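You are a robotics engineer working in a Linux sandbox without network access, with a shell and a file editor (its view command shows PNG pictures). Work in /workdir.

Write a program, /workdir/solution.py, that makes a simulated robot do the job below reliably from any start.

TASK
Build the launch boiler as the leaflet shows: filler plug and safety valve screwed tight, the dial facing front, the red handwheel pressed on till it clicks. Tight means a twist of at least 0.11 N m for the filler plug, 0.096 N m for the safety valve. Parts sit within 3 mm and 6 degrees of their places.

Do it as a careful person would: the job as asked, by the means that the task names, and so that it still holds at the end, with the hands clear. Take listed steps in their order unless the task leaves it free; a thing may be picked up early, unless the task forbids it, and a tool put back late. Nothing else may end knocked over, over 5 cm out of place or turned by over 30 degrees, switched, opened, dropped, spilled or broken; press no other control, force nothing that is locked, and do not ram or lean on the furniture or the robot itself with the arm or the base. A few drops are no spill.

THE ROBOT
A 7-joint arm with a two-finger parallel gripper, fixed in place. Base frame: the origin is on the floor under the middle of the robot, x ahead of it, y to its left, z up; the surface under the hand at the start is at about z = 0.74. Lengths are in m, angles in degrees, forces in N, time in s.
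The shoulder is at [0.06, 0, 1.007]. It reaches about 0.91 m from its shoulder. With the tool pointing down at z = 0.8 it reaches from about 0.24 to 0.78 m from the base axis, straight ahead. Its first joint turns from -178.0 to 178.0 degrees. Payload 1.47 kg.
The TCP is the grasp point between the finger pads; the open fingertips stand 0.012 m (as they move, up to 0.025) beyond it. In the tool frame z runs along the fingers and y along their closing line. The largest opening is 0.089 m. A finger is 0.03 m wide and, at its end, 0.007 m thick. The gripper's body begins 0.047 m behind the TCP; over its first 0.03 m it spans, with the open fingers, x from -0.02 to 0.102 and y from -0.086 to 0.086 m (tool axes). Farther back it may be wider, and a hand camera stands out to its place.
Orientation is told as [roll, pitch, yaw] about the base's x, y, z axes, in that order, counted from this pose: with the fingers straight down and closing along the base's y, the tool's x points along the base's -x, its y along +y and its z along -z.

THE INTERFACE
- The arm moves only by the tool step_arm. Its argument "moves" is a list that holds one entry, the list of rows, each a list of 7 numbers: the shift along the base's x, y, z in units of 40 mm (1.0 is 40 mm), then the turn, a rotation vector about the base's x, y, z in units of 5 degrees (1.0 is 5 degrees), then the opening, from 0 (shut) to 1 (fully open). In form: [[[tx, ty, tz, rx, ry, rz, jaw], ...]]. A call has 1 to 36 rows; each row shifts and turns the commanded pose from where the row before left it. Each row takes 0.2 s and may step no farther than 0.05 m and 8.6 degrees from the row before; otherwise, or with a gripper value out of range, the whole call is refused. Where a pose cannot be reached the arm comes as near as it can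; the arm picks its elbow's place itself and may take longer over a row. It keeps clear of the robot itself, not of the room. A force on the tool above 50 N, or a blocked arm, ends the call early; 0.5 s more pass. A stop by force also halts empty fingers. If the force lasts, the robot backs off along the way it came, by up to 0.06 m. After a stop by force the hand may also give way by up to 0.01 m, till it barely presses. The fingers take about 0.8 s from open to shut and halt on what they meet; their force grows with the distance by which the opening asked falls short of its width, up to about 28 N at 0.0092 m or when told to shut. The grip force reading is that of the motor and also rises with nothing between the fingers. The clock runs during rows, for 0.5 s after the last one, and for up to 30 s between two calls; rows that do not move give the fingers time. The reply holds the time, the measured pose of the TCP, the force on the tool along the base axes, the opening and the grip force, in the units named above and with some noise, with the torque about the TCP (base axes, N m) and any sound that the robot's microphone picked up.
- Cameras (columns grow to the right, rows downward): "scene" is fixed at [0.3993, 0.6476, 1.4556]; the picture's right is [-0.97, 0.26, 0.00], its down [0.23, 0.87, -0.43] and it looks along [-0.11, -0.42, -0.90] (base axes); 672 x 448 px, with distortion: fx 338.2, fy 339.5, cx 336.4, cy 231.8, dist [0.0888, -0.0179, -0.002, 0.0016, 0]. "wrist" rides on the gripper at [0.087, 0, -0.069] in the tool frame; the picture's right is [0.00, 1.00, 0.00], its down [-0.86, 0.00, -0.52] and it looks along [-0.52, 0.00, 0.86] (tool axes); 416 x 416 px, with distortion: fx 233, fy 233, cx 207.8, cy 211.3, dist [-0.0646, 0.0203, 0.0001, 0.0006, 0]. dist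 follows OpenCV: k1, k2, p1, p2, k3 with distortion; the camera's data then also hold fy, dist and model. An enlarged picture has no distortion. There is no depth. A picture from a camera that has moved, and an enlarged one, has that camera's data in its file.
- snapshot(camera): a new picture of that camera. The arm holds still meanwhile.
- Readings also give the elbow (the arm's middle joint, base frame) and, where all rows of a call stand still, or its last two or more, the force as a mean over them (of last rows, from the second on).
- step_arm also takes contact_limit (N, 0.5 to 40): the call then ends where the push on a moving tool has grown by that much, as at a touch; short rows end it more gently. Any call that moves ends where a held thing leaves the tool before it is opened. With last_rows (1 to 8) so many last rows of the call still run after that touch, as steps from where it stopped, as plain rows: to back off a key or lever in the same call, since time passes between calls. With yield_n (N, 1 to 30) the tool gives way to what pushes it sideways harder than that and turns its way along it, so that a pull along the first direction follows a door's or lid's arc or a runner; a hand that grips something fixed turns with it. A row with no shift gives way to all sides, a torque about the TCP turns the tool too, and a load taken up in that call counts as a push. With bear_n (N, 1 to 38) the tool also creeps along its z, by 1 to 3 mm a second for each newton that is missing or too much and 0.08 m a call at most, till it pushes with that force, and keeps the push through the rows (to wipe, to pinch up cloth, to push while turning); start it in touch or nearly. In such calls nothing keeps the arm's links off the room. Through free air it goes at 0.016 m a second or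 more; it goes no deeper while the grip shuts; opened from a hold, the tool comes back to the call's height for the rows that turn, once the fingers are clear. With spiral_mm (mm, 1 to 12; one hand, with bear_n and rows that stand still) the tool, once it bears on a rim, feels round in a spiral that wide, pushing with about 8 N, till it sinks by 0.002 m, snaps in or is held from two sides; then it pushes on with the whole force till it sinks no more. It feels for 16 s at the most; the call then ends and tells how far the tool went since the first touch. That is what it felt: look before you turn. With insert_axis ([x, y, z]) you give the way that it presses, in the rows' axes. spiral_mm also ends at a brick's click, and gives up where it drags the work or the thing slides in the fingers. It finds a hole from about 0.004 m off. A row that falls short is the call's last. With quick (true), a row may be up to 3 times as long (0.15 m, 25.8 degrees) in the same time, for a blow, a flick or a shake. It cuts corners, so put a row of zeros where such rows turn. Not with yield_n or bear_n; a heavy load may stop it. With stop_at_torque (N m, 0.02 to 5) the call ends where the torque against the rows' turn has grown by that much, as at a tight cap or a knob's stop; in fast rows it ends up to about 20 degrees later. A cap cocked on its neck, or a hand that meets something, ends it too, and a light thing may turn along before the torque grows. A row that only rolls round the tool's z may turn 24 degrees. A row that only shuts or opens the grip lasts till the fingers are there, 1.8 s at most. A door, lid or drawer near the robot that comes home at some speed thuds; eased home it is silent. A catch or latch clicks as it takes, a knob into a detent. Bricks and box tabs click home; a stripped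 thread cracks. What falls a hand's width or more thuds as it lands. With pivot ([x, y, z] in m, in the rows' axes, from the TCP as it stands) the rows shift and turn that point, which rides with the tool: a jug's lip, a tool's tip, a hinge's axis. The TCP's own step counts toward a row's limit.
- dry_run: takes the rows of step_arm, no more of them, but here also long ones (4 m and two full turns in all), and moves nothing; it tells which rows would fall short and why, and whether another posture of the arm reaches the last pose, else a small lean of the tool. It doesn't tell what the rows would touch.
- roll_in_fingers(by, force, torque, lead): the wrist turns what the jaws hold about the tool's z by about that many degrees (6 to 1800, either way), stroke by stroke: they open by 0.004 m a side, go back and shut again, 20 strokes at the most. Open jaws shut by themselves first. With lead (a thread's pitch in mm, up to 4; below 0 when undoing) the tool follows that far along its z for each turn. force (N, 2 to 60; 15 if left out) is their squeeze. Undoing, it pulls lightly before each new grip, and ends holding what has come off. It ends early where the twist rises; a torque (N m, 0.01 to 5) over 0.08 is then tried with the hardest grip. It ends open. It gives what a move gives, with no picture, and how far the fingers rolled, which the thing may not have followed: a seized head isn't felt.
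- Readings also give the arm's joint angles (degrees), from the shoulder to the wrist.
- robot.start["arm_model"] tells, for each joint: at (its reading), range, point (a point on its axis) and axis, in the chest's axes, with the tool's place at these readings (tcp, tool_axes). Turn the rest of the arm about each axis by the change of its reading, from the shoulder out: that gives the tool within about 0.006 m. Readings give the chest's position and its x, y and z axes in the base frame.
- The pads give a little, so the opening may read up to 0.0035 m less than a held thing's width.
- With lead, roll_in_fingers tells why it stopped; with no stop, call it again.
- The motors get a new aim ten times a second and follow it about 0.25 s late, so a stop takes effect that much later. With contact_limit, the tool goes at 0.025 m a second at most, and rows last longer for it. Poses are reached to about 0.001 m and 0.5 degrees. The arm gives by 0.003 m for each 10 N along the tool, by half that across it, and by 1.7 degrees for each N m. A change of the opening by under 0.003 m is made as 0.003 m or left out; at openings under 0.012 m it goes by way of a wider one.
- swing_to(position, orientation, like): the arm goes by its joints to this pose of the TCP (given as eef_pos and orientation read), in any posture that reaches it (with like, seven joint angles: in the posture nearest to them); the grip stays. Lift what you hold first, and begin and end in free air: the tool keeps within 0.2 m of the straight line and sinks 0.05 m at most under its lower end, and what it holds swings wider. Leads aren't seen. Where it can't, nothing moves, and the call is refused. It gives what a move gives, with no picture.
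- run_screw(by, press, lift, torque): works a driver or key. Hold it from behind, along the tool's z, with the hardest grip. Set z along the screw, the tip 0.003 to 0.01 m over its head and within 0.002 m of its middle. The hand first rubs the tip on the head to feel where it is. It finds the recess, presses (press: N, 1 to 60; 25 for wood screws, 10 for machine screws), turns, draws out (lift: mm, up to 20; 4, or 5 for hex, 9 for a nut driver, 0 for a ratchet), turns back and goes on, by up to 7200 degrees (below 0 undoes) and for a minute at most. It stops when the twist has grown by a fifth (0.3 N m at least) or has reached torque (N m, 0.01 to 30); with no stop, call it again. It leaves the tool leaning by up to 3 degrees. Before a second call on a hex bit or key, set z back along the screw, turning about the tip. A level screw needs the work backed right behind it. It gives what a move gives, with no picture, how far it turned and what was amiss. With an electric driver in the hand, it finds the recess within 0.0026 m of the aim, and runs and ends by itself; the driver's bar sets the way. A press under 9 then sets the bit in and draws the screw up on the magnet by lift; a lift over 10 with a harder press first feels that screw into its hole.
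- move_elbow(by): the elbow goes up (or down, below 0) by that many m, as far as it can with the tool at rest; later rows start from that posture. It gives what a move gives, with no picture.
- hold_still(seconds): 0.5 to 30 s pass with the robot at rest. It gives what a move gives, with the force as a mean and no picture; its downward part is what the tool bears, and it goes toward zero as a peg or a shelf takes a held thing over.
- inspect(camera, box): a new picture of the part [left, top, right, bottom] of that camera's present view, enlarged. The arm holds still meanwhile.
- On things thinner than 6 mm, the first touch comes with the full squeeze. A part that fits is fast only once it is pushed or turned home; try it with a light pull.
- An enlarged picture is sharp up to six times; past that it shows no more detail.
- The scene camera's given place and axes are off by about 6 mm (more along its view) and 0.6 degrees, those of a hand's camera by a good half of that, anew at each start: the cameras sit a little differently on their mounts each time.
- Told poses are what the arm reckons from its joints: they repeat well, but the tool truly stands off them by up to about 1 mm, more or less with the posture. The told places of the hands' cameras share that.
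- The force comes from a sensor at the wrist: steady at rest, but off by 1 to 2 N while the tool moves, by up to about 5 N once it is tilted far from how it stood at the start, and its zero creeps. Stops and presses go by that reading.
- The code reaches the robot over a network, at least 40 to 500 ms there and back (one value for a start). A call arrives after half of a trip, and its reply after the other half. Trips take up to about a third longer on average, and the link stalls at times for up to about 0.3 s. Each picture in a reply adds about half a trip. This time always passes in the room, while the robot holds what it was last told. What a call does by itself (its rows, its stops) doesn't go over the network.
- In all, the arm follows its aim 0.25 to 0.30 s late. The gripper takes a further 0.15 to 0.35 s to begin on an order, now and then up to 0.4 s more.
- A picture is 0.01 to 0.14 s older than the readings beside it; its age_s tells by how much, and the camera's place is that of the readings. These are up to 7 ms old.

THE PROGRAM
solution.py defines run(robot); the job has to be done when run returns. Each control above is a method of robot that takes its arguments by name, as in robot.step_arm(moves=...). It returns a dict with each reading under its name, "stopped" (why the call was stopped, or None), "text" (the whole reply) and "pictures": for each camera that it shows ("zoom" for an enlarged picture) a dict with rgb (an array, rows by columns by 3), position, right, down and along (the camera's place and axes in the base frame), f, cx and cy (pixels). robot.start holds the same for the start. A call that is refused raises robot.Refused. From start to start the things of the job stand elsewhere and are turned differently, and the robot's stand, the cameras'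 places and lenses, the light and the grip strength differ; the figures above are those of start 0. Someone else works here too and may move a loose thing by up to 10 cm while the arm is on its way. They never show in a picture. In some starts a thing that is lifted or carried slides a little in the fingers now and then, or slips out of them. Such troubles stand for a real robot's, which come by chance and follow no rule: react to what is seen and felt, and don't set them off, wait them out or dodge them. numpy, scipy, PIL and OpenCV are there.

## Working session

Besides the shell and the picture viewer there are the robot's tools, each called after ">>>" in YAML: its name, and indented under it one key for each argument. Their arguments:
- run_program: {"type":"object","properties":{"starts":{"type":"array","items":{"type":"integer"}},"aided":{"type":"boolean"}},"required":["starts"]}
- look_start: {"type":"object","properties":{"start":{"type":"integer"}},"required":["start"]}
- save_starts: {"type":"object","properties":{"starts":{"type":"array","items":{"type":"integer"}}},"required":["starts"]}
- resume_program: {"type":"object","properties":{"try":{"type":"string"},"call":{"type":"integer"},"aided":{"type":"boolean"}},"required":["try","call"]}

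Start 0 reads:
time: 0.0
eef_pos: [0.0672, 0.4165, 1.0789]
orientation: [-0.1, 0.0, 0.0]
wrist_force: [0.0, 0.0, 0.0]
ft_torque: [0.0, 0.0, 0.0]
width: 0.0888
grasp_force: 0.1
joint angles: [88.6, -12.0, 0.3, 111.3, 0.1, 80.8, -91.1]
elbow: [0.0589, -0.0099, 1.305]
chest position: [0.0002, -0.0002, 1.0068]
chest axes: [[1.0, 0.0, 0.0], [0.0, 1.0, 0.0], [0.0, 0.0, 1.0]]
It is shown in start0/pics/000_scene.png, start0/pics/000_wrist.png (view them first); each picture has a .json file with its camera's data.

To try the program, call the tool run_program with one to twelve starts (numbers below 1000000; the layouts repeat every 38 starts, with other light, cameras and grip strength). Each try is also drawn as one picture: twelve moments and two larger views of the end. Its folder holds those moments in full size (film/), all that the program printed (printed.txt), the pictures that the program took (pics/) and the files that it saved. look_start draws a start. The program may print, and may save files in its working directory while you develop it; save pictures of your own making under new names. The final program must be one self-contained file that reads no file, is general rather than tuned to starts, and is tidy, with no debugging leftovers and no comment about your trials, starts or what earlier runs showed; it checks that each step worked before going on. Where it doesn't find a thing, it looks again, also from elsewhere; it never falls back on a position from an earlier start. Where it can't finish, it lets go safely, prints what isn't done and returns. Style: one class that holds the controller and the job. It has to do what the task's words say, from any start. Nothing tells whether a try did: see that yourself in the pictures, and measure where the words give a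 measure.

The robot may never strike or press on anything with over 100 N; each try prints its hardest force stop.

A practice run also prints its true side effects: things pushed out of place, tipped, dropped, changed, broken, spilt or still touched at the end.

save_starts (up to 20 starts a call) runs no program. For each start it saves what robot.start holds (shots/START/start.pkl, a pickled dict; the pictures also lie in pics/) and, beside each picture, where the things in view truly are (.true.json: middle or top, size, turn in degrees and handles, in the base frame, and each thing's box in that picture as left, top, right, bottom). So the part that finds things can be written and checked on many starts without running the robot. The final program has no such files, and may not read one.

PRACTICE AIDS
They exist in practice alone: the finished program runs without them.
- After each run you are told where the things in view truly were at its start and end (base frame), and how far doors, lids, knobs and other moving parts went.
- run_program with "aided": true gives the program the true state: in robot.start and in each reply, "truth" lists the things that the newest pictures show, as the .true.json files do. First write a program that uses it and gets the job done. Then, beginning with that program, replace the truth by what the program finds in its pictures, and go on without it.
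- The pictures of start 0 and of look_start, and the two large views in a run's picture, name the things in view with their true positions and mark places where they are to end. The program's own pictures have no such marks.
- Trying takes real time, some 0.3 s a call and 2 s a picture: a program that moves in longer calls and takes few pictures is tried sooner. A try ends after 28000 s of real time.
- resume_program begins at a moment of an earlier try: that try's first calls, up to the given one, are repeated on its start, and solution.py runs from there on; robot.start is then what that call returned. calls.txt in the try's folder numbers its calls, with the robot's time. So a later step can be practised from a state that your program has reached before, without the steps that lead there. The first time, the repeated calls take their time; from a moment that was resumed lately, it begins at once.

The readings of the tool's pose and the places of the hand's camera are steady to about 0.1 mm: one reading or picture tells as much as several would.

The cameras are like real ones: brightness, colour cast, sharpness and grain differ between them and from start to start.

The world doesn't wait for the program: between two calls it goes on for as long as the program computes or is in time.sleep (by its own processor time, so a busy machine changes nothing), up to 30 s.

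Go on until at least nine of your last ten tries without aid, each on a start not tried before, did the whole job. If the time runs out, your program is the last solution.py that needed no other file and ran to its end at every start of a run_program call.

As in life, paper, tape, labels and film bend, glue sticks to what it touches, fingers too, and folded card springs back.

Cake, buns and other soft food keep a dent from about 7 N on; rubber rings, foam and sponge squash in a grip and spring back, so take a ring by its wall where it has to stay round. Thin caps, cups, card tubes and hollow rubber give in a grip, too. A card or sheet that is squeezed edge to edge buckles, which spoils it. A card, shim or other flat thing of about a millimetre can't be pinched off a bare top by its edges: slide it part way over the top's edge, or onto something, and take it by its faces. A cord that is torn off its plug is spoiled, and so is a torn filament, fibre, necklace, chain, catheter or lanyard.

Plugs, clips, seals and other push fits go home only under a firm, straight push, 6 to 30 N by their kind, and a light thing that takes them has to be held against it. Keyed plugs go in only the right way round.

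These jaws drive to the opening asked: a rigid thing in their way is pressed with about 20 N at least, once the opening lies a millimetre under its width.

```bash
cd /workdir; ls -laR . | head -50; cat start0/pics/*.json; nproc; free -g; python3 -c "import cv2, scipy, numpy; print(cv2.__version__, scipy.__version__, numpy.__version__)"; pip list 2>/dev/null
```

```text
.:
total 16
drwxr-xr-x  4 agent agent 4096 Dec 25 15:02 .
drwxr-xr-x 22 root  root  4096 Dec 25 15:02 ..
drwxr-xr-x  2 agent agent 4096 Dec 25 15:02 pics
drwxr-xr-x  3 agent agent 4096 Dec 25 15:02 start0

./pics:
total 8
drwxr-xr-x 2 agent agent 4096 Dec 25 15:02 .
drwxr-xr-x 4 agent agent 4096 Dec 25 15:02 ..

./start0:
total 12
drwxr-xr-x 3 agent agent 4096 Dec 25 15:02 .
drwxr-xr-x 4 agent agent 4096 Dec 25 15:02 ..
drwxr-xr-x 2 agent agent 4096 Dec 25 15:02 pics

./start0/pics:
total 748
drwxr-xr-x 2 agent agent   4096 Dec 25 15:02 .
drwxr-xr-x 3 agent agent   4096 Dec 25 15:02 ..
-rw-r--r-- 1 agent agent    276 Jan  1  1970 000_scene.json
-rw-r--r-- 1 agent agent 436540 Jan  1  1970 000_scene.png
-rw-r--r-- 1 agent agent    272 Jan  1  1970 000_wrist.json
-rw-r--r-- 1 agent agent 308510 Jan  1  1970 000_wrist.png
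{"position": [0.3993, 0.6476, 1.4556], "right": [-0.9667, 0.2558, 0.0], "down": [0.2306, 0.8718, -0.4321], "along": [-0.1105, -0.4178, -0.9018], "f": 338.2, "cx": 336.4, "cy": 231.8, "fy": 339.5, "dist": [0.0888, -0.0179, -0.002, 0.0016, 0], "model": "radial", "age_s": 0.048}{"position": [-0.0199, 0.4163, 1.1483], "right": [-0.002, 1.0, -0.0006], "down": [0.8566, 0.0021, 0.516], "along": [0.516, 0.0006, -0.8566], "f": 233.0, "cx": 207.8, "cy": 211.3, "fy": 233.0, "dist": [-0.0646, 0.0203, 0.0001, 0.0006, 0], "model": "radial", "age_s": 0.033}2
               total        used        free      shared  buff/cache   available
Mem:               3           0           3           0           0           3
Swap:              0           0           0
4.12.0 1.16.1 2.3.5
```

View /workdir/start0/pics/000_scene.png

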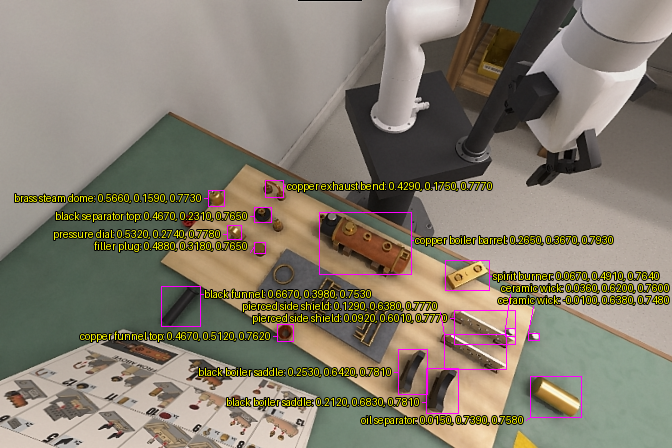

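View /workdir/start0/pics/000_wrist.png

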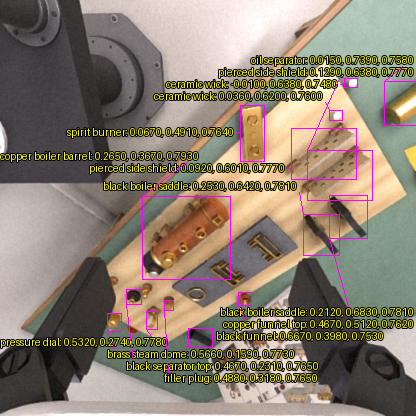

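>>> save_starts:
  starts: [0,1,2,3,4,5,6,7,8,9,10,11,12,13,14,15,16,17,18,19]

```text
shots/0: start.pkl, pics/000_scene.true.json, pics/000_wrist.true.json
shots/1: start.pkl, pics/000_scene.true.json, pics/000_wrist.true.json
shots/2: start.pkl, pics/000_scene.true.json, pics/000_wrist.true.json
shots/3: start.pkl, pics/000_scene.true.json, pics/000_wrist.true.json
shots/4: start.pkl, pics/000_scene.true.json, pics/000_wrist.true.json
shots/5: start.pkl, pics/000_scene.true.json, pics/000_wrist.true.json
shots/6: start.pkl, pics/000_scene.true.json, pics/000_wrist.true.json
shots/7: start.pkl, pics/000_scene.true.json, pics/000_wrist.true.json
shots/8: start.pkl, pics/000_scene.true.json, pics/000_wrist.true.json
shots/9: start.pkl, pics/000_scene.true.json, pics/000_wrist.true.json
shots/10: start.pkl, pics/000_scene.true.json, pics/000_wrist.true.json
shots/11: start.pkl, pics/000_scene.true.json, pics/000_wrist.true.json
shots/12: start.pkl, pics/000_scene.true.json, pics/000_wrist.true.json
shots/13: start.pkl, pics/000_scene.true.json, pics/000_wrist.true.json
shots/14: start.pkl, pics/000_scene.true.json, pics/000_wrist.true.json
shots/15: start.pkl, pics/000_scene.true.json, pics/000_wrist.true.json
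shots/16: start.pkl, pics/000_scene.true.json, pics/000_wrist.true.json
shots/17: start.pkl, pics/000_scene.true.json, pics/000_wrist.true.json
shots/18: start.pkl, pics/000_scene.true.json, pics/000_wrist.true.json
shots/19: start.pkl, pics/000_scene.true.json, pics/000_wrist.true.json
```

>>> look_start:
  start: 1

```text
time: 0.0
eef_pos: [0.3477, 0.1142, 1.0572]
orientation: [0.0, 0.0, 0.0]
wrist_force: [0.0, 0.0, 0.0]
ft_torque: [0.0, 0.0, 0.0]
width: 0.0888
grasp_force: 0.1
joint angles: [62.9, -39.8, -29.3, 131.4, -18.4, 84.8, -138.7]
elbow: [0.0141, -0.1472, 1.261]
chest position: [0.0001, -0.0, 1.0069]
chest axes: [[1.0, 0.0004, 0.0], [-0.0004, 1.0, 0.0], [0.0, 0.0, 1.0]]
pictures: runs/002_start1/pics/000_scene.png, runs/002_start1/pics/000_wrist.png
```

View /workdir/runs/002_start1/pics/000_scene.png

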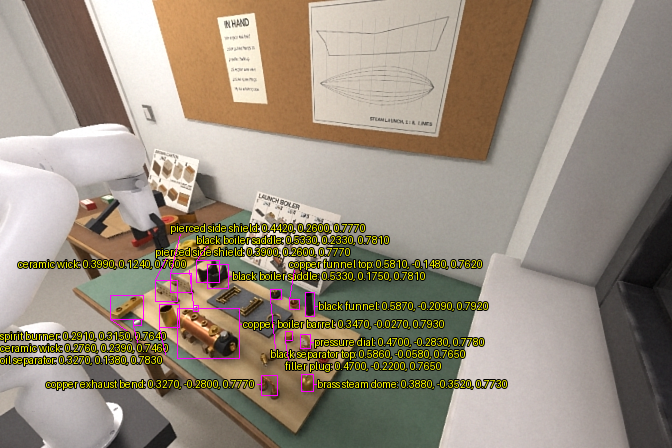

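```bash
cd /workdir; ls -R shots/0 runs; python3 -c "
import json
for c in ['scene','wrist']:
    d=json.load(open('shots/0/pics/000_%s.true.json'%c))
    print(c,type(d))
    for x in (d if isinstance(d,list) else d.items()): print(x)
"; python3 -c "
import pickle
d=pickle.load(open('shots/0/start.pkl','rb'))
for k,v in d.items():
    if k!='pictures': print(k,':',v)
for k,v in d['pictures'].items(): print(k,{a:(b if a!='rgb' else b.shape) for a,b in v.items()})
"
```

```text
runs:
002_start1

runs/002_start1:
pics

runs/002_start1/pics:
000_scene.json
000_scene.png
000_wrist.json
000_wrist.png

shots/0:
pics
start.pkl

shots/0/pics:
000_scene.json
000_scene.png
000_scene.true.json
000_wrist.json
000_wrist.png
000_wrist.true.json
scene <class 'dict'>
('time_s', 0.0)
('things', [{'name': 'spirit burner', 'centre': [0.067, 0.491, 0.764], 'size': [0.084, 0.03, 0.025], 'yaw': 10.0, 'tilt': 0, 'foot_top_z': [0.752, 0.777], 'box': [445, 260, 489, 290]}, {'name': 'ceramic wick', 'centre': [-0.01, 0.638, 0.748], 'size': [0.012, 0.012, 0.016], 'yaw': -92.0, 'tilt': 0, 'foot_top_z': [0.74, 0.756], 'box': [528, 333, 539, 340]}, {'name': 'black boiler saddle', 'centre': [0.253, 0.642, 0.781], 'size': [0.012, 0.072, 0.058], 'yaw': -45.0, 'tilt': 0, 'foot_top_z': [0.752, 0.81], 'box': [398, 349, 427, 394]}, {'name': 'pierced side shield', 'centre': [0.092, 0.601, 0.777], 'size': [0.1, 0.004, 0.05], 'yaw': -45.0, 'tilt': 0, 'foot_top_z': [0.752, 0.802], 'box': [454, 310, 515, 344]}, {'name': 'ceramic wick', 'centre': [0.036, 0.62, 0.76], 'size': [0.012, 0.012, 0.016], 'yaw': -162.0, 'tilt': 0, 'foot_top_z': [0.752, 0.768], 'box': [505, 328, 515, 336]}, {'name': 'black boiler saddle', 'centre': [0.212, 0.683, 0.781], 'size': [0.012, 0.072, 0.058], 'yaw': -45.0, 'tilt': 0, 'foot_top_z':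 [0.752, 0.81], 'box': [426, 368, 458, 413]}, {'name': 'pierced side shield', 'centre': [0.129, 0.638, 0.777], 'size': [0.1, 0.004, 0.05], 'yaw': -45.0, 'tilt': 0, 'foot_top_z': [0.752, 0.802], 'box': [444, 334, 506, 369]}, {'name': 'copper boiler barrel', 'centre': [0.265, 0.367, 0.793], 'size': [0.219, 0.07, 0.074], 'yaw': -45.0, 'tilt': 0, 'foot_top_z': [0.756, 0.83], 'box': [319, 212, 411, 274]}, {'name': 'brass steam dome', 'centre': [0.566, 0.159, 0.773], 'size': [0.03, 0.03, 0.042], 'yaw': 4.0, 'tilt': 0, 'foot_top_z': [0.752, 0.794], 'box': [208, 190, 224, 206]}, {'name': 'pressure dial', 'centre': [0.532, 0.274, 0.778], 'size': [0.03, 0.012, 0.052], 'yaw': -45.0, 'tilt': 0, 'foot_top_z': [0.752, 0.804], 'box': [227, 225, 241, 239]}, {'name': 'black funnel', 'centre': [0.667, 0.398, 0.753], 'size': [0.03, 0.03, 0.08], 'yaw': 127.0, 'tilt': 93, 'foot_top_z': [0.732, 0.775], 'box': [161, 286, 200, 326]}, {'name': 'copper funnel top', 'centre': [0.467, 0.512, 0.762], 'size': [0.03, 0.03, 0.021], 'yaw': -167.0, 'tilt': 0, 'foot_top_z': [0.752, 0.773], 'box': [277, 324, 293, 341]}, {'name': 'oil separator', 'centre': [0.015, 0.739, 0.758], 'size': [0.036, 0.036, 0.062], 'yaw': 42.0, 'tilt': 90, 'foot_top_z': [0.734, 0.781], 'box': [530, 376, 581, 417]}, {'name': 'black separator top', 'centre': [0.467, 0.231, 0.765], 'size': [0.038, 0.038, 0.026], 'yaw': 128.0, 'tilt': 0, 'foot_top_z': [0.752, 0.778], 'box': [254, 207, 271, 222]}, {'name': 'copper exhaust bend', 'centre': [0.429, 0.175, 0.777], 'size': [0.052, 0.011, 0.05], 'yaw': -45.0, 'tilt': 0, 'foot_top_z': [0.752, 0.802], 'box': [265, 180, 283, 197]}, {'name': 'filler plug', 'centre': [0.488, 0.318, 0.765], 'size': [0.022, 0.022, 0.022], 'yaw': -45.0, 'tilt': 0, 'foot_top_z': [0.754, 0.776], 'box': [254, 242, 265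, 253]}])
wrist <class 'dict'>
('time_s', 0.0)
('things', [{'name': 'spirit burner', 'centre': [0.067, 0.491, 0.764], 'size': [0.084, 0.03, 0.025], 'yaw': 10.0, 'tilt': 0, 'foot_top_z': [0.752, 0.777], 'box': [240, 105, 264, 161]}, {'name': 'ceramic wick', 'centre': [-0.01, 0.638, 0.748], 'size': [0.012, 0.012, 0.016], 'yaw': -92.0, 'tilt': 0, 'foot_top_z': [0.74, 0.756], 'box': [344, 78, 357, 87]}, {'name': 'black boiler saddle', 'centre': [0.253, 0.642, 0.781], 'size': [0.012, 0.072, 0.058], 'yaw': -45.0, 'tilt': 0, 'foot_top_z': [0.752, 0.81], 'box': [303, 214, 339, 255]}, {'name': 'pierced side shield', 'centre': [0.092, 0.601, 0.777], 'size': [0.1, 0.004, 0.05], 'yaw': -45.0, 'tilt': 0, 'foot_top_z': [0.752, 0.802], 'box': [291, 128, 356, 179]}, {'name': 'ceramic wick', 'centre': [0.036, 0.62, 0.76], 'size': [0.012, 0.012, 0.016], 'yaw': -162.0, 'tilt': 0, 'foot_top_z': [0.752, 0.768], 'box': [329, 110, 342, 120]}, {'name': 'black boiler saddle', 'centre': [0.212, 0.683, 0.781], 'size': [0.012, 0.072, 0.058], 'yaw': -45.0, 'tilt': 0, 'foot_top_z': [0.752, 0.81], 'box': [329, 195, 367, 238]}, {'name': 'pierced side shield', 'centre': [0.129, 0.638, 0.777], 'size': [0.1, 0.004, 0.05], 'yaw': -45.0, 'tilt': 0, 'foot_top_z': [0.752, 0.802], 'box': [307, 150, 372, 200]}, {'name': 'copper boiler barrel', 'centre': [0.265, 0.367, 0.793], 'size': [0.219, 0.07, 0.074], 'yaw': -45.0, 'tilt': 0, 'foot_top_z': [0.756, 0.83], 'box': [142, 196, 230, 279]}, {'name': 'brass steam dome', 'centre': [0.566, 0.159, 0.773], 'size': [0.03, 0.03, 0.042], 'yaw': 4.0, 'tilt': 0, 'foot_top_z': [0.752, 0.794], 'box': [107, 313, 121, 331]}, {'name': 'pressure dial', 'centre': [0.532, 0.274, 0.778], 'size': [0.03, 0.012, 0.052], 'yaw': -45.0, 'tilt': 0, 'foot_top_z': [0.752, 0.804], 'box': [146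, 311, 157, 329]}, {'name': 'black funnel', 'centre': [0.667, 0.398, 0.753], 'size': [0.03, 0.03, 0.08], 'yaw': 127.0, 'tilt': 93, 'foot_top_z': [0.732, 0.775], 'box': [188, 328, 212, 347]}, {'name': 'copper funnel top', 'centre': [0.467, 0.512, 0.762], 'size': [0.03, 0.03, 0.021], 'yaw': -167.0, 'tilt': 0, 'foot_top_z': [0.752, 0.773], 'box': [238, 292, 251, 305]}, {'name': 'oil separator', 'centre': [0.015, 0.739, 0.758], 'size': [0.036, 0.036, 0.062], 'yaw': 42.0, 'tilt': 90, 'foot_top_z': [0.734, 0.781], 'box': [384, 81, 421, 125]}, {'name': 'black separator top', 'centre': [0.467, 0.231, 0.765], 'size': [0.038, 0.038, 0.026], 'yaw': 128.0, 'tilt': 0, 'foot_top_z': [0.752, 0.778], 'box': [126, 289, 141, 304]}, {'name': 'copper exhaust bend', 'centre': [0.429, 0.175, 0.777], 'size': [0.052, 0.011, 0.05], 'yaw': -45.0, 'tilt': 0, 'foot_top_z': [0.752, 0.802]}, {'name': 'filler plug', 'centre': [0.488, 0.318, 0.765], 'size': [0.022, 0.022, 0.022], 'yaw': -45.0, 'tilt': 0, 'foot_top_z': [0.754, 0.776], 'box': [164, 300, 173, 310]}])
stopped : None
text : time: 0.0
eef_pos: [0.0672, 0.4165, 1.0789]
orientation: [-0.1, 0.0, 0.0]
wrist_force: [0.0, 0.0, 0.0]
ft_torque: [0.0, 0.0, 0.0]
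width: 0.0888
grasp_force: 0.1
joint angles: [88.6, -12.0, 0.3, 111.3, 0.1, 80.8, -91.1]
elbow: [0.0589, -0.0099, 1.305]
chest position: [0.0002, -0.0002, 1.0068]
chest axes: [[1.0, 0.0, 0.0], [0.0, 1.0, 0.0], [0.0, 0.0, 1.0]]
time : 0.0
eef_pos : [0.0672, 0.4165, 1.0789]
orientation : [-0.1, 0.0, 0.0]
wrist_force : [0.0, 0.0, 0.0]
ft_torque : [0.0, 0.0, 0.0]
width : 0.0888
grasp_force : 0.1
joint angles : [88.6, -12.0, 0.3, 111.3, 0.1, 80.8, -91.1]
elbow : [0.0589, -0.0099, 1.305]
chest position : [0.0002, -0.0002, 1.0068]
chest axes : [[1.0, 0.0, 0.0], [0.0, 1.0, 0.0], [0.0, 0.0, 1.0]]
arm_model : {'at': [88.65, -11.99, 0.3, 111.27, 0.06, 80.83, -91.12], 'range': [[-175.0, 175.0], [-116.0, 118.0], [-175.0, 175.0], [-3.0, 181.0], [-175.0, 175.0], [-95.0, 178.0], [-175.0, 175.0]], 'point': [[0.06, 0.0, 0.0], [0.06, 0.0, 0.0], [0.0586, -0.0609, 0.2866], [0.0595, -0.0095, 0.2975], [0.0659, 0.3409, 0.3188], [0.0659, 0.3409, 0.3188], [0.0674, 0.4167, 0.2217]], 'axis': [[0.0, 0.0, 1.0], [-0.9997, 0.0236, 0.0], [-0.0049, -0.2077, 0.9782], [-0.9998, 0.0185, -0.0011], [0.0184, 0.9868, -0.1612], [-0.9998, 0.0186, 0.0], [0.0, -0.0018, -1.0]], 'slides': [False, False, False, False, False, False, False], 'tcp': [0.0674, 0.4165, 0.0719], 'tool_axes': [[-1.0, -0.0009, 0.0], [-0.0009, 1.0, -0.0018], [0.0, -0.0018, -1.0]]}
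scene {'position': array([0.3993, 0.6476, 1.4556]), 'right': array([-0.9667,  0.2558,  0.    ]), 'down': array([ 0.2306,  0.8718, -0.4321]), 'along': array([-0.1105, -0.4178, -0.9018]), 'f': 338.2, 'cx': 336.4, 'cy': 231.8, 'fy': 339.5, 'dist': array([ 0.0888, -0.0179, -0.002 ,  0.0016,  0.    ]), 'model': 'radial', 'age_s': 0.048, 'rgb': (448, 672, 3)}
wrist {'position': array([-0.0199,  0.4163,  1.1483]), 'right': array([-2.e-03,  1.e+00, -6.e-04]), 'down': array([0.8566, 0.0021, 0.516 ]), 'along': array([ 5.160e-01,  6.000e-04, -8.566e-01]), 'f': 233.0, 'cx': 207.8, 'cy': 211.3, 'fy': 233.0, 'dist': array([-0.0646,  0.0203,  0.0001,  0.0006,  0.    ]), 'model': 'radial', 'age_s': 0.033, 'rgb': (416, 416, 3)}
```

```bash
cd /workdir; mkdir -p v; python3 -c "
import cv2,numpy as np
for n,rng in enumerate([range(0,6),range(6,12),range(12,18)]):
    ims=[cv2.imread('shots/%d/pics/000_scene.png'%i) for i in rng]
    cv2.imwrite('v/sc%d.png'%n,np.vstack([np.hstack(ims[i:i+2]) for i in (0,2,4)]))
ims=[cv2.imread('shots/%d/pics/000_wrist.png'%i) for i in range(20)]
cv2.imwrite('v/wr.png',np.vstack([np.hstack(ims[i:i+5]) for i in (0,5,10,15)]))
"
```

```text
(no output)
```

View /workdir/v/sc0.png

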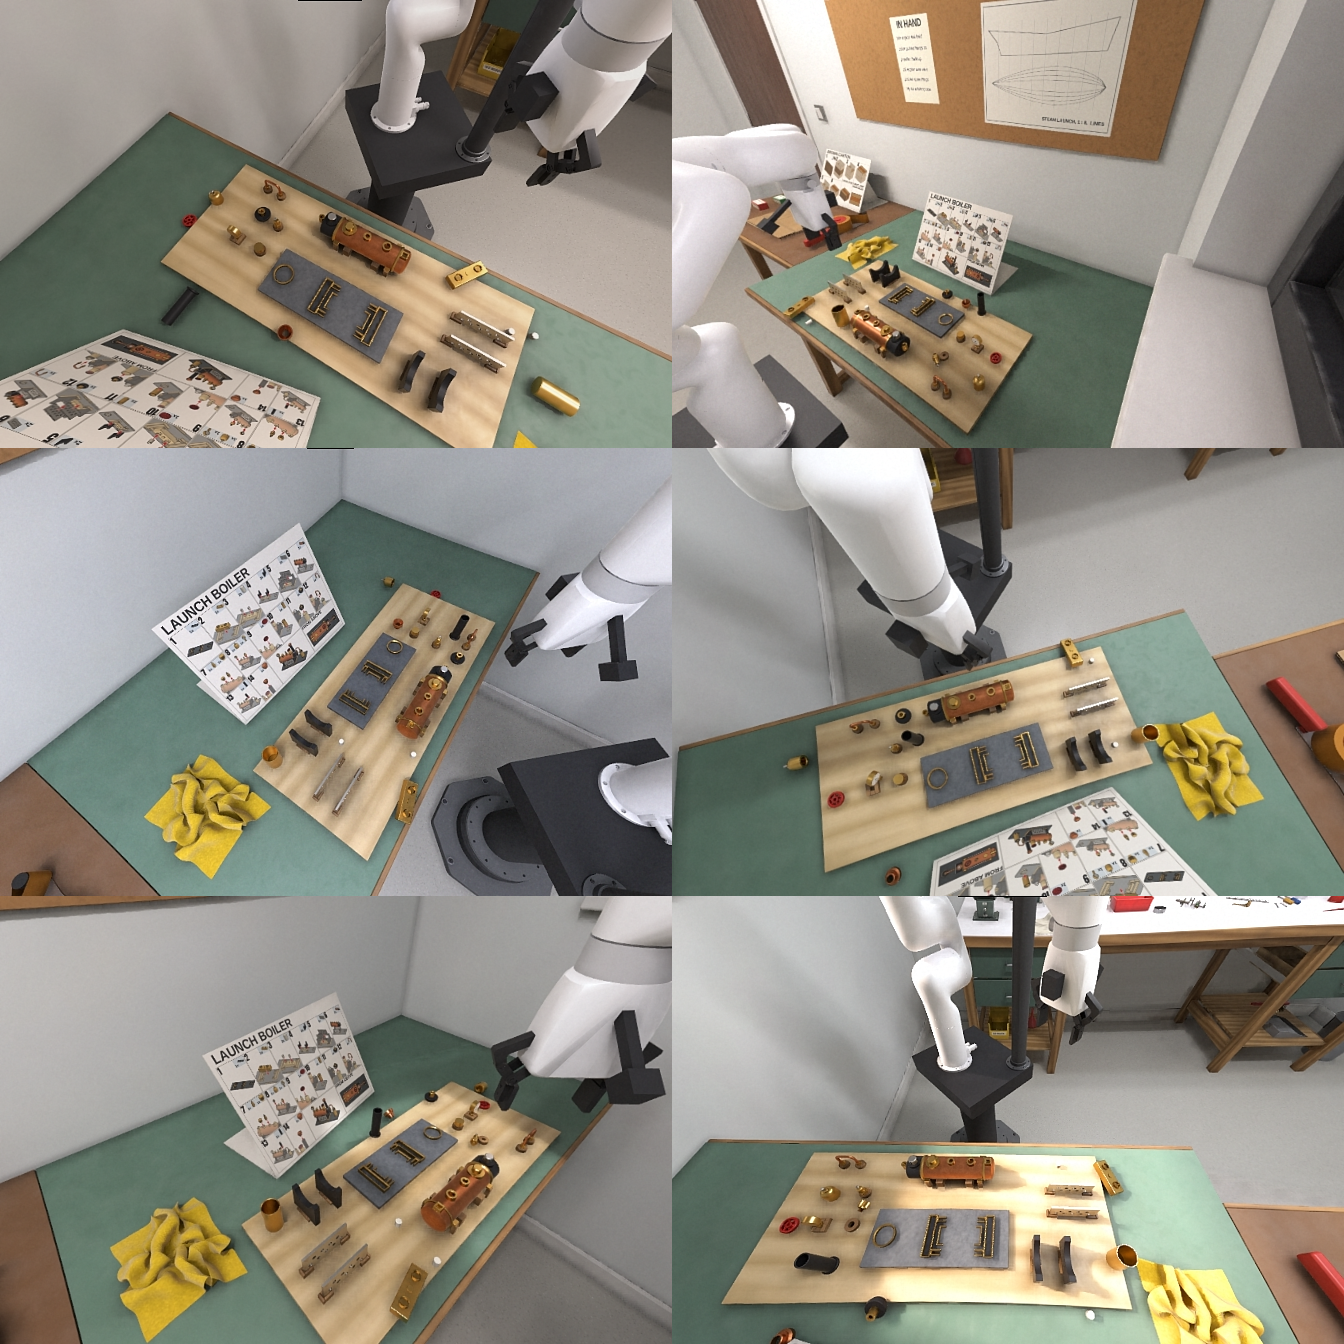

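View /workdir/v/wr.png

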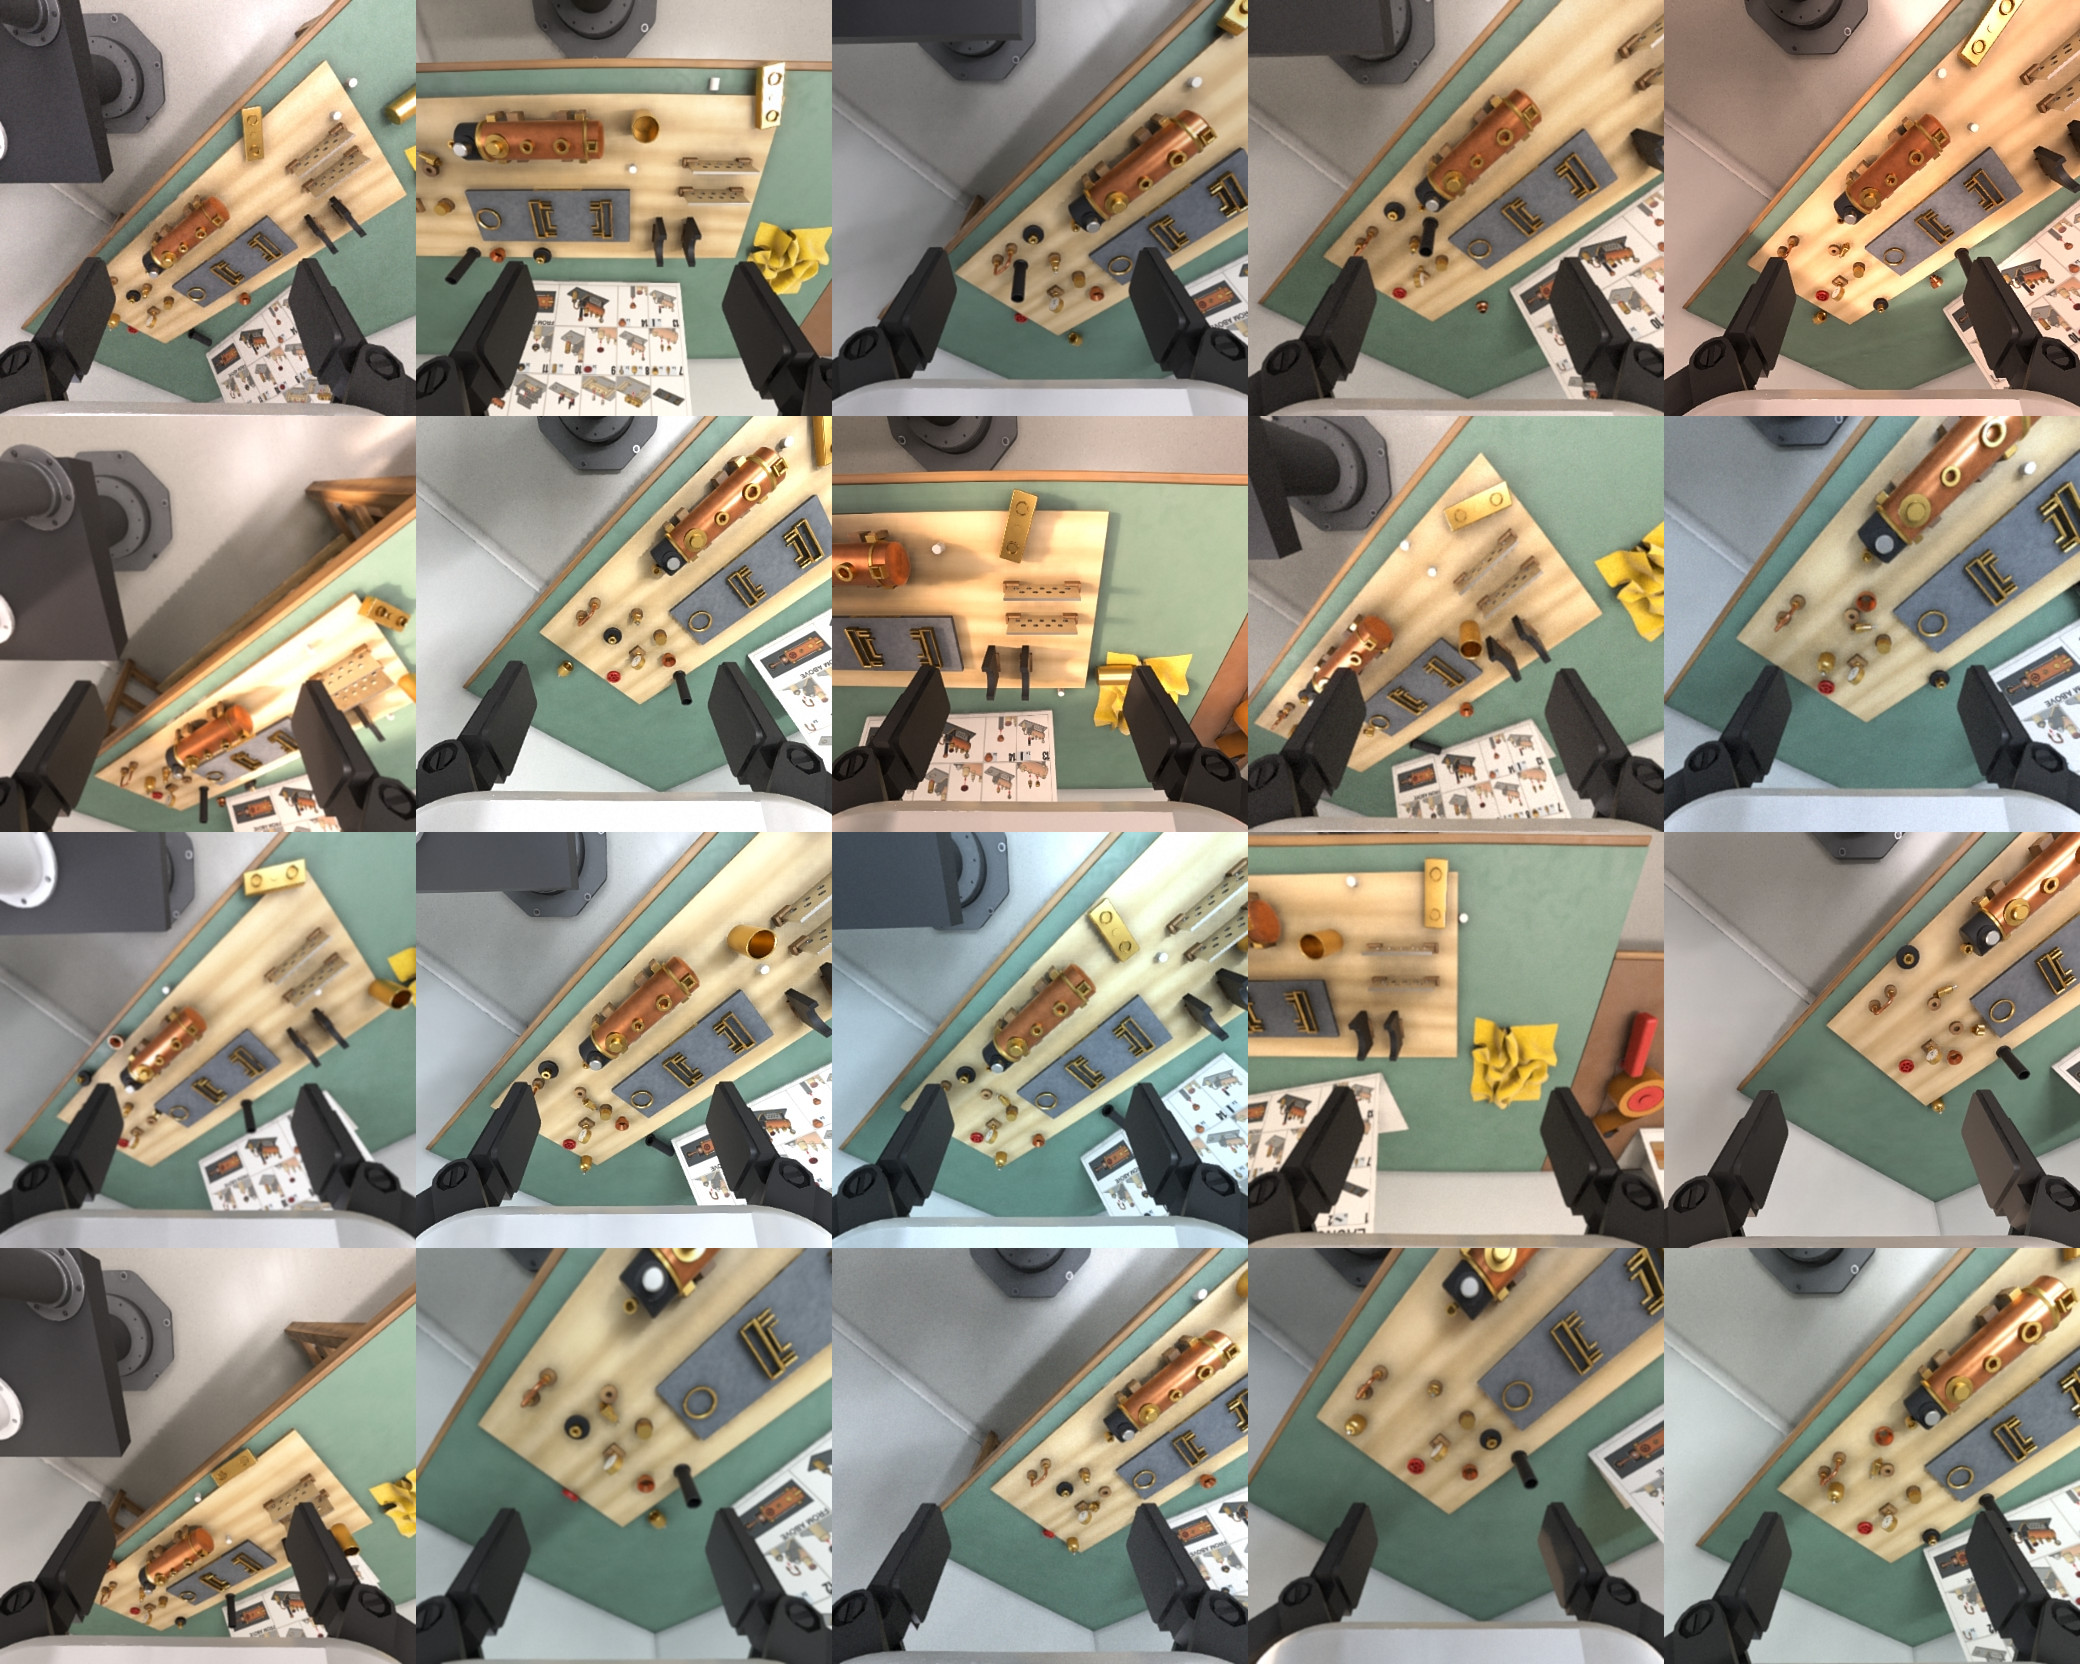

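>>> save_starts:
  starts: [20,21,22,23,24,25,26,27,28,29,30,31,32,33,34,35,36,37,38,39]

```text
shots/20: start.pkl, pics/000_scene.true.json, pics/000_wrist.true.json
shots/21: start.pkl, pics/000_scene.true.json, pics/000_wrist.true.json
shots/22: start.pkl, pics/000_scene.true.json, pics/000_wrist.true.json
shots/23: start.pkl, pics/000_scene.true.json, pics/000_wrist.true.json
shots/24: start.pkl, pics/000_scene.true.json, pics/000_wrist.true.json
shots/25: start.pkl, pics/000_scene.true.json, pics/000_wrist.true.json
shots/26: start.pkl, pics/000_scene.true.json, pics/000_wrist.true.json
shots/27: start.pkl, pics/000_scene.true.json, pics/000_wrist.true.json
shots/28: start.pkl, pics/000_scene.true.json, pics/000_wrist.true.json
shots/29: start.pkl, pics/000_scene.true.json, pics/000_wrist.true.json
shots/30: start.pkl, pics/000_scene.true.json, pics/000_wrist.true.json
shots/31: start.pkl, pics/000_scene.true.json, pics/000_wrist.true.json
shots/32: start.pkl, pics/000_scene.true.json, pics/000_wrist.true.json
shots/33: start.pkl, pics/000_scene.true.json, pics/000_wrist.true.json
shots/34: start.pkl, pics/000_scene.true.json, pics/000_wrist.true.json
shots/35: start.pkl, pics/000_scene.true.json, pics/000_wrist.true.json
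shots/36: start.pkl, pics/000_scene.true.json, pics/000_wrist.true.json
shots/37: start.pkl, pics/000_scene.true.json, pics/000_wrist.true.json
shots/38: start.pkl, pics/000_scene.true.json, pics/000_wrist.true.json
shots/39: start.pkl, pics/000_scene.true.json, pics/000_wrist.true.json
```

```bash
cd /workdir; cat > tab.py <<'E'
import json,numpy as np,pickle,collections
T={}
for s in range(40):
    th={}
    for c in ['scene','wrist']:
        for x in json.load(open('shots/%d/pics/000_%s.true.json'%(s,c)))['things']:
            th[(x['name'],tuple(x['centre']))]=x
    T[s]=list(th.values())
if __name__=='__main__':
    names=collections.Counter(x['name'] for s in T for x in T[s])
    print(names)
    print(set(k for s in T for x in T[s] for k in x))
    for s in T:
        d=pickle.load(open('shots/%d/start.pkl'%s,'rb'))
        b=[x for x in T[s] if x['name']=='copper boiler barrel']
        print(s,len(T[s]),d['eef_pos'],np.round(d['pictures']['scene']['position'],2),b and (b[0]['centre'],b[0]['yaw']),[(x['name'].split()[-1],x['tilt']) for x in T[s] if x['tilt']>2])
E
python3 tab.py
```

```text
Counter({'ceramic wick': 80, 'black boiler saddle': 80, 'pierced side shield': 80, 'spirit burner': 40, 'copper boiler barrel': 40, 'brass steam dome': 40, 'pressure dial': 40, 'black funnel': 40, 'copper funnel top': 40, 'oil separator': 40, 'black separator top': 40, 'copper exhaust bend': 40, 'filler plug': 40})
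{'name', 'centre', 'size', 'tilt', 'foot_top_z', 'yaw', 'box'}
0 16 [0.0672, 0.4165, 1.0789] [0.4  0.65 1.46] ([0.265, 0.367, 0.793], -45.0) [('funnel', 93), ('separator', 90)]
1 16 [0.3477, 0.1142, 1.0572] [ 0.05 -0.65  1.45] ([0.347, -0.027, 0.793], -90.0) [('wick', 90)]
2 16 [0.2912, 0.2431, 1.0168] [0.05 0.65 1.46] ([0.335, 0.367, 0.793], -45.0) [('burner', 19), ('dome', 97)]
3 16 [0.2792, 0.3165, 1.0422] [0.4  0.5  1.46] ([0.3, 0.332, 0.793], -45.0) [('burner', 17), ('dome', 90), ('top', 180)]
4 16 [0.3923, 0.2456, 1.0536] [0.05 0.5  1.29] ([0.442, 0.261, 0.793], -45.0) [('dome', 97), ('top', 64)]
5 16 [-0.016, 0.3711, 0.9996] [0.4  0.65 1.3 ] ([0.335, 0.367, 0.793], -45.0) [('burner', 16), ('top', 180), ('top', 48), ('plug', 90)]
6 16 [0.3788, 0.1004, 1.0866] [0.22 0.5  1.46] ([0.335, 0.226, 0.793], -45.0) [('wick', 90), ('dome', 90)]
7 16 [0.3508, 0.3052, 1.0067] [ 0.22 -0.5   1.46] ([0.347, 0.023, 0.793], -90.0) [('separator', 88), ('plug', 90)]
8 16 [0.1539, 0.4904, 1.0282] [0.4  0.65 1.3 ] ([0.335, 0.297, 0.793], -45.0) [('funnel', 93), ('plug', 90)]
9 16 [0.4619, 0.2676, 0.9993] [0.22 0.65 1.29] ([0.371, 0.332, 0.793], -45.0) [('funnel', 85)]
10 16 [0.214, 0.2847, 1.0822] [0.22 0.65 1.46] ([0.371, 0.191, 0.793], -45.0) [('burner', 17), ('top', 32), ('plug', 90)]
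11 16 [0.2719, 0.2838, 1.0287] [0.22 0.65 1.45] ([0.335, 0.297, 0.793], -45.0) [('funnel', 93)]
12 16 [0.2233, 0.3426, 1.0401] [0.22 0.5  1.29] ([0.3, 0.332, 0.793], -45.0) [('funnel', 93)]
13 16 [0.4145, 0.2923, 1.0737] [ 0.05 -0.65  1.46] ([0.347, -0.077, 0.793], -90.0) [('dome', 90), ('top', 64)]
14 16 [0.4753, 0.0503, 1.0863] [0.05 0.65 1.29] ([0.371, 0.261, 0.793], -45.0) [('separator', 90), ('plug', 90)]
15 16 [0.0329, 0.3717, 1.0365] [0.4  0.65 1.46] ([0.406, 0.297, 0.793], -45.0) [('burner', 29), ('top', 70)]
16 16 [0.472, 0.25, 1.0086] [0.22 0.65 1.29] ([0.3, 0.332, 0.793], -45.0) [('dome', 91)]
17 16 [0.3899, 0.0349, 1.0841] [0.05 0.65 1.3 ] ([0.406, 0.226, 0.793], -45.0) [('burner', 90), ('plug', 90)]
18 16 [0.4412, 0.3008, 1.0369] [0.05 0.65 1.3 ] ([0.265, 0.367, 0.793], -45.0) [('burner', 19)]
19 16 [0.413, 0.2093, 1.0218] [0.05 0.65 1.45] ([0.371, 0.332, 0.793], -45.0) []
20 16 [0.13, 0.4397, 1.0553] [0.22 0.65 1.46] ([0.371, 0.261, 0.793], -45.0) [('dome', 98), ('top', 40)]
21 16 [0.0937, 0.4224, 1.0985] [0.05 0.65 1.3 ] ([0.265, 0.297, 0.793], -45.0) [('burner', 26), ('funnel', 93)]
22 16 [0.4145, 0.2059, 1.031] [0.4  0.65 1.3 ] ([0.335, 0.297, 0.793], -45.0) [('burner', 12), ('separator', 90)]
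23 16 [0.4592, 0.0584, 1.0654] [0.05 0.65 1.46] ([0.3, 0.261, 0.793], -45.0) []
24 16 [0.4317, -0.0374, 1.0282] [0.4  0.5  1.46] ([0.442, 0.261, 0.793], -45.0) [('burner', 13)]
25 16 [-0.0329, 0.5155, 1.0304] [0.4  0.5  1.46] ([0.3, 0.332, 0.793], -45.0) []
26 16 [0.1706, 0.4734, 1.0534] [0.22 0.65 1.45] ([0.406, 0.297, 0.793], -45.0) [('dome', 98), ('top', 42)]
27 16 [0.4116, 0.3403, 1.058] [0.05 0.5  1.3 ] ([0.335, 0.367, 0.793], -45.0) [('wick', 180), ('separator', 90), ('plug', 90)]
28 16 [0.1015, 0.4404, 1.0568] [0.22 0.65 1.3 ] ([0.3, 0.332, 0.793], -45.0) [('dome', 97), ('separator', 90)]
29 16 [0.3423, 0.3526, 1.0568] [0.05 0.65 1.29] ([0.335, 0.226, 0.793], -45.0) [('separator', 90)]
30 16 [0.4048, 0.2138, 1.0649] [0.22 0.65 1.29] ([0.477, 0.297, 0.793], -45.0) [('burner', 33), ('top', 34)]
31 16 [0.4373, 0.2906, 1.0357] [0.05 0.5  1.29] ([0.447, 0.073, 0.793], -90.0) [('dome', 97), ('funnel', 93), ('separator', 90), ('top', 43)]
32 16 [0.1907, 0.4298, 1.0194] [0.4  0.65 1.46] ([0.3, 0.332, 0.793], -45.0) [('wick', 90), ('top', 32), ('plug', 90)]
33 16 [0.4515, -0.0294, 1.0157] [0.22 0.5  1.45] ([0.442, 0.332, 0.793], -45.0) []
34 16 [0.2049, 0.4725, 1.0411] [0.22 0.65 1.45] ([0.335, 0.367, 0.793], -45.0) [('dome', 97)]
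35 16 [0.2576, 0.31, 1.0442] [0.05 0.65 1.29] ([0.406, 0.226, 0.793], -45.0) [('wick', 90), ('funnel', 93), ('separator', 90)]
36 16 [0.2506, 0.3876, 1.0896] [0.4  0.65 1.3 ] ([0.371, 0.191, 0.793], -45.0) [('burner', 26)]
37 16 [0.4585, -0.0626, 0.9913] [0.22 0.65 1.45] ([0.347, 0.023, 0.793], -90.0) [('dome', 97), ('top', 26)]
38 16 [0.1663, 0.4329, 1.0448] [0.4  0.65 1.46] ([0.265, 0.367, 0.793], -45.0) [('funnel', 93), ('separator', 90)]
39 16 [0.4571, -0.0744, 1.0166] [0.22 0.5  1.45] ([0.347, -0.027, 0.793], -90.0) [('wick', 90)]
```

```bash
cd /workdir; cat > solution.py <<'E'
import numpy as np
def run(robot):
    r=robot.inspect(camera='scene', box=[195,90,385,290])
    print(r['text'])
    z=r['pictures']['zoom']
    print({k:(v if k!='rgb' else v.shape) for k,v in z.items()})
    for b in ([200,105,310,200],[275,95,375,190],[225,170,325,270],[285,150,385,250]):
        r=robot.inspect(camera='scene', box=b)
        z=r['pictures']['zoom']
        print({k:(v if k!='rgb' else v.shape) for k,v in z.items()}, r.get('time'))
    r=robot.inspect(camera='wrist', box=[100,100,300,300])
    z=r['pictures']['zoom']
    print({k:(v if k!='rgb' else v.shape) for k,v in z.items()}, r.get('time'))
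    r=robot.snapshot(camera='wrist')
    print(r['text'])
    r=robot.step_arm(moves=[[[0,0,0.1,0,0,0,1]]])
    print(r['text'], r['pictures'].keys(), r.keys())
E
```

```text
(no output)
```

>>> run_program:
  starts: [4]

```text
start 4: the program ran to its end; ended at 2 s after 8 calls; force stops 0; side effects: none; picture: runs/004_start4/film.png
truly, at the start (base frame, m): spirit burner middle [0.25, 0.39, 0.764], turned -31.0 degrees; ceramic wick middle [0.301, 0.336, 0.76], turned 132.0 degrees; black boiler saddle middle [0.43, 0.536, 0.781], turned -45.0 degrees; pierced side shield middle [0.269, 0.495, 0.777], turned -45.0 degrees; ceramic wick middle [0.372, 0.395, 0.76], turned -34.0 degrees; black boiler saddle middle [0.389, 0.577, 0.781], turned -45.0 degrees; pierced side shield middle [0.305, 0.532, 0.777], turned -45.0 degrees; copper boiler barrel middle [0.442, 0.261, 0.793], turned -45.0 degrees; brass steam dome middle [0.851, 0.097, 0.754], turned 42.0 degrees; pressure dial middle [0.709, 0.168, 0.778], turned -45.0 degrees; black funnel middle [0.628, 0.429, 0.792], turned -168.0 degrees; copper funnel top middle [0.71, 0.384, 0.752], turned 130.0 degrees; oil separator middle [0.361, 0.638, 0.783], turned 82.0 degrees; black separator top middle [0.783, 0.261, 0.765], turned 114.0 degrees; copper exhaust bend middle [0.606, 0.069, 0.777], turned -45.0 degrees; filler plug middle [0.665, 0.212, 0.765], turned -45.0 degrees
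truly, at the end (base frame, m): spirit burner middle [0.25, 0.39, 0.764], turned -31.0 degrees; ceramic wick middle [0.301, 0.336, 0.76], turned 132.0 degrees; black boiler saddle middle [0.43, 0.536, 0.781], turned -45.0 degrees; pierced side shield middle [0.269, 0.495, 0.777], turned -45.0 degrees; ceramic wick middle [0.372, 0.395, 0.76], turned -34.0 degrees; black boiler saddle middle [0.389, 0.577, 0.781], turned -45.0 degrees; pierced side shield middle [0.305, 0.532, 0.777], turned -45.0 degrees; copper boiler barrel middle [0.442, 0.261, 0.793], turned -45.0 degrees; brass steam dome middle [0.851, 0.097, 0.754], turned 42.0 degrees; pressure dial middle [0.709, 0.168, 0.778], turned -45.0 degrees; black funnel middle [0.628, 0.429, 0.792], turned -168.0 degrees; copper funnel top middle [0.71, 0.384, 0.752], turned 130.0 degrees; oil separator middle [0.361, 0.638, 0.783], turned 82.0 degrees; black separator top middle [0.783, 0.261, 0.765], turned 114.0 degrees; copper exhaust bend middle [0.606, 0.069, 0.777], turned -45.0 degrees; filler plug middle [0.665, 0.212, 0.765], turned -45.0 degrees
2.28 times; it has an f, cx and cy of its own
{'position': array([0.0549, 0.5004, 1.293 ]), 'right': array([ 0.0707, -0.9975,  0.    ]), 'down': array([-0.6822, -0.0483, -0.7296]), 'along': array([ 0.7278,  0.0516, -0.6839]), 'f': 698.5, 'cx': 439.5, 'cy': 315.9, 'age_s': 0.023, 'rgb': (448, 672, 3)}
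{'position': array([0.0549, 0.5004, 1.293 ]), 'right': array([ 0.0707, -0.9975,  0.    ]), 'down': array([-0.6822, -0.0483, -0.7296]), 'along': array([ 0.7278,  0.0516, -0.6839]), 'f': 1470.2, 'cx': 721.7, 'cy': 597.1, 'age_s': 0.033, 'rgb': (448, 672, 3)} None
{'position': array([0.0549, 0.5004, 1.293 ]), 'right': array([ 0.0707, -0.9975,  0.    ]), 'down': array([-0.6822, -0.0483, -0.7296]), 'along': array([ 0.7278,  0.0516, -0.6839]), 'f': 1482.8, 'cx': 390.9, 'cy': 648.8, 'age_s': 0.043, 'rgb': (448, 672, 3)} None
{'position': array([0.0549, 0.5004, 1.293 ]), 'right': array([ 0.0707, -0.9975,  0.    ]), 'down': array([-0.6822, -0.0483, -0.7296]), 'along': array([ 0.7278,  0.0516, -0.6839]), 'f': 1379.7, 'cx': 610.4, 'cy': 276.4, 'age_s': 0.019, 'rgb': (448, 672, 3)} None
{'position': array([0.0549, 0.5004, 1.293 ]), 'right': array([ 0.0707, -0.9975,  0.    ]), 'down': array([-0.6822, -0.0483, -0.7296]), 'along': array([ 0.7278,  0.0516, -0.6839]), 'f': 1383.0, 'cx': 342.4, 'cy': 365.7, 'age_s': 0.043, 'rgb': (448, 672, 3)} None
{'position': array([0.3062, 0.2455, 1.123 ]), 'right': array([ 2.4e-03,  1.0e+00, -7.0e-04]), 'down': array([ 0.8563, -0.0017,  0.5164]), 'along': array([ 0.5164, -0.0018, -0.8563]), 'f': 472.7, 'cx': 224.7, 'cy': 232.0, 'age_s': 0.03, 'rgb': (416, 416, 3)} None
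taken
time: 1.5
eef_pos: [0.3925, 0.2458, 1.058]
orientation: [0.0, 0.0, -0.1]
wrist_force: [-0.1, 0.1, -0.3]
ft_torque: [-0.01, -0.01, 0.0]
width: 0.0888
grasp_force: 0.0
joint angles: [44.0, -13.0, -6.7, 115.6, -1.5, 77.3, -142.1]
elbow: [0.053, -0.0151, 1.304]
joints allow a turn about the tool's z of: [320.0, -30.0]
chest position: [-0.0001, -0.0001, 1.0072]
chest axes: [[1.0, 0.0, 0.0], [0.0, 1.0, 0.0], [0.0, 0.0, 1.0]] dict_keys([]) dict_keys(['stopped', 'text', 'time', 'eef_pos', 'orientation', 'wrist_force', 'ft_torque', 'width', 'grasp_force', 'joint angles', 'elbow', "joints allow a turn about the tool's z of", 'chest position', 'chest axes', 'pictures'])
```

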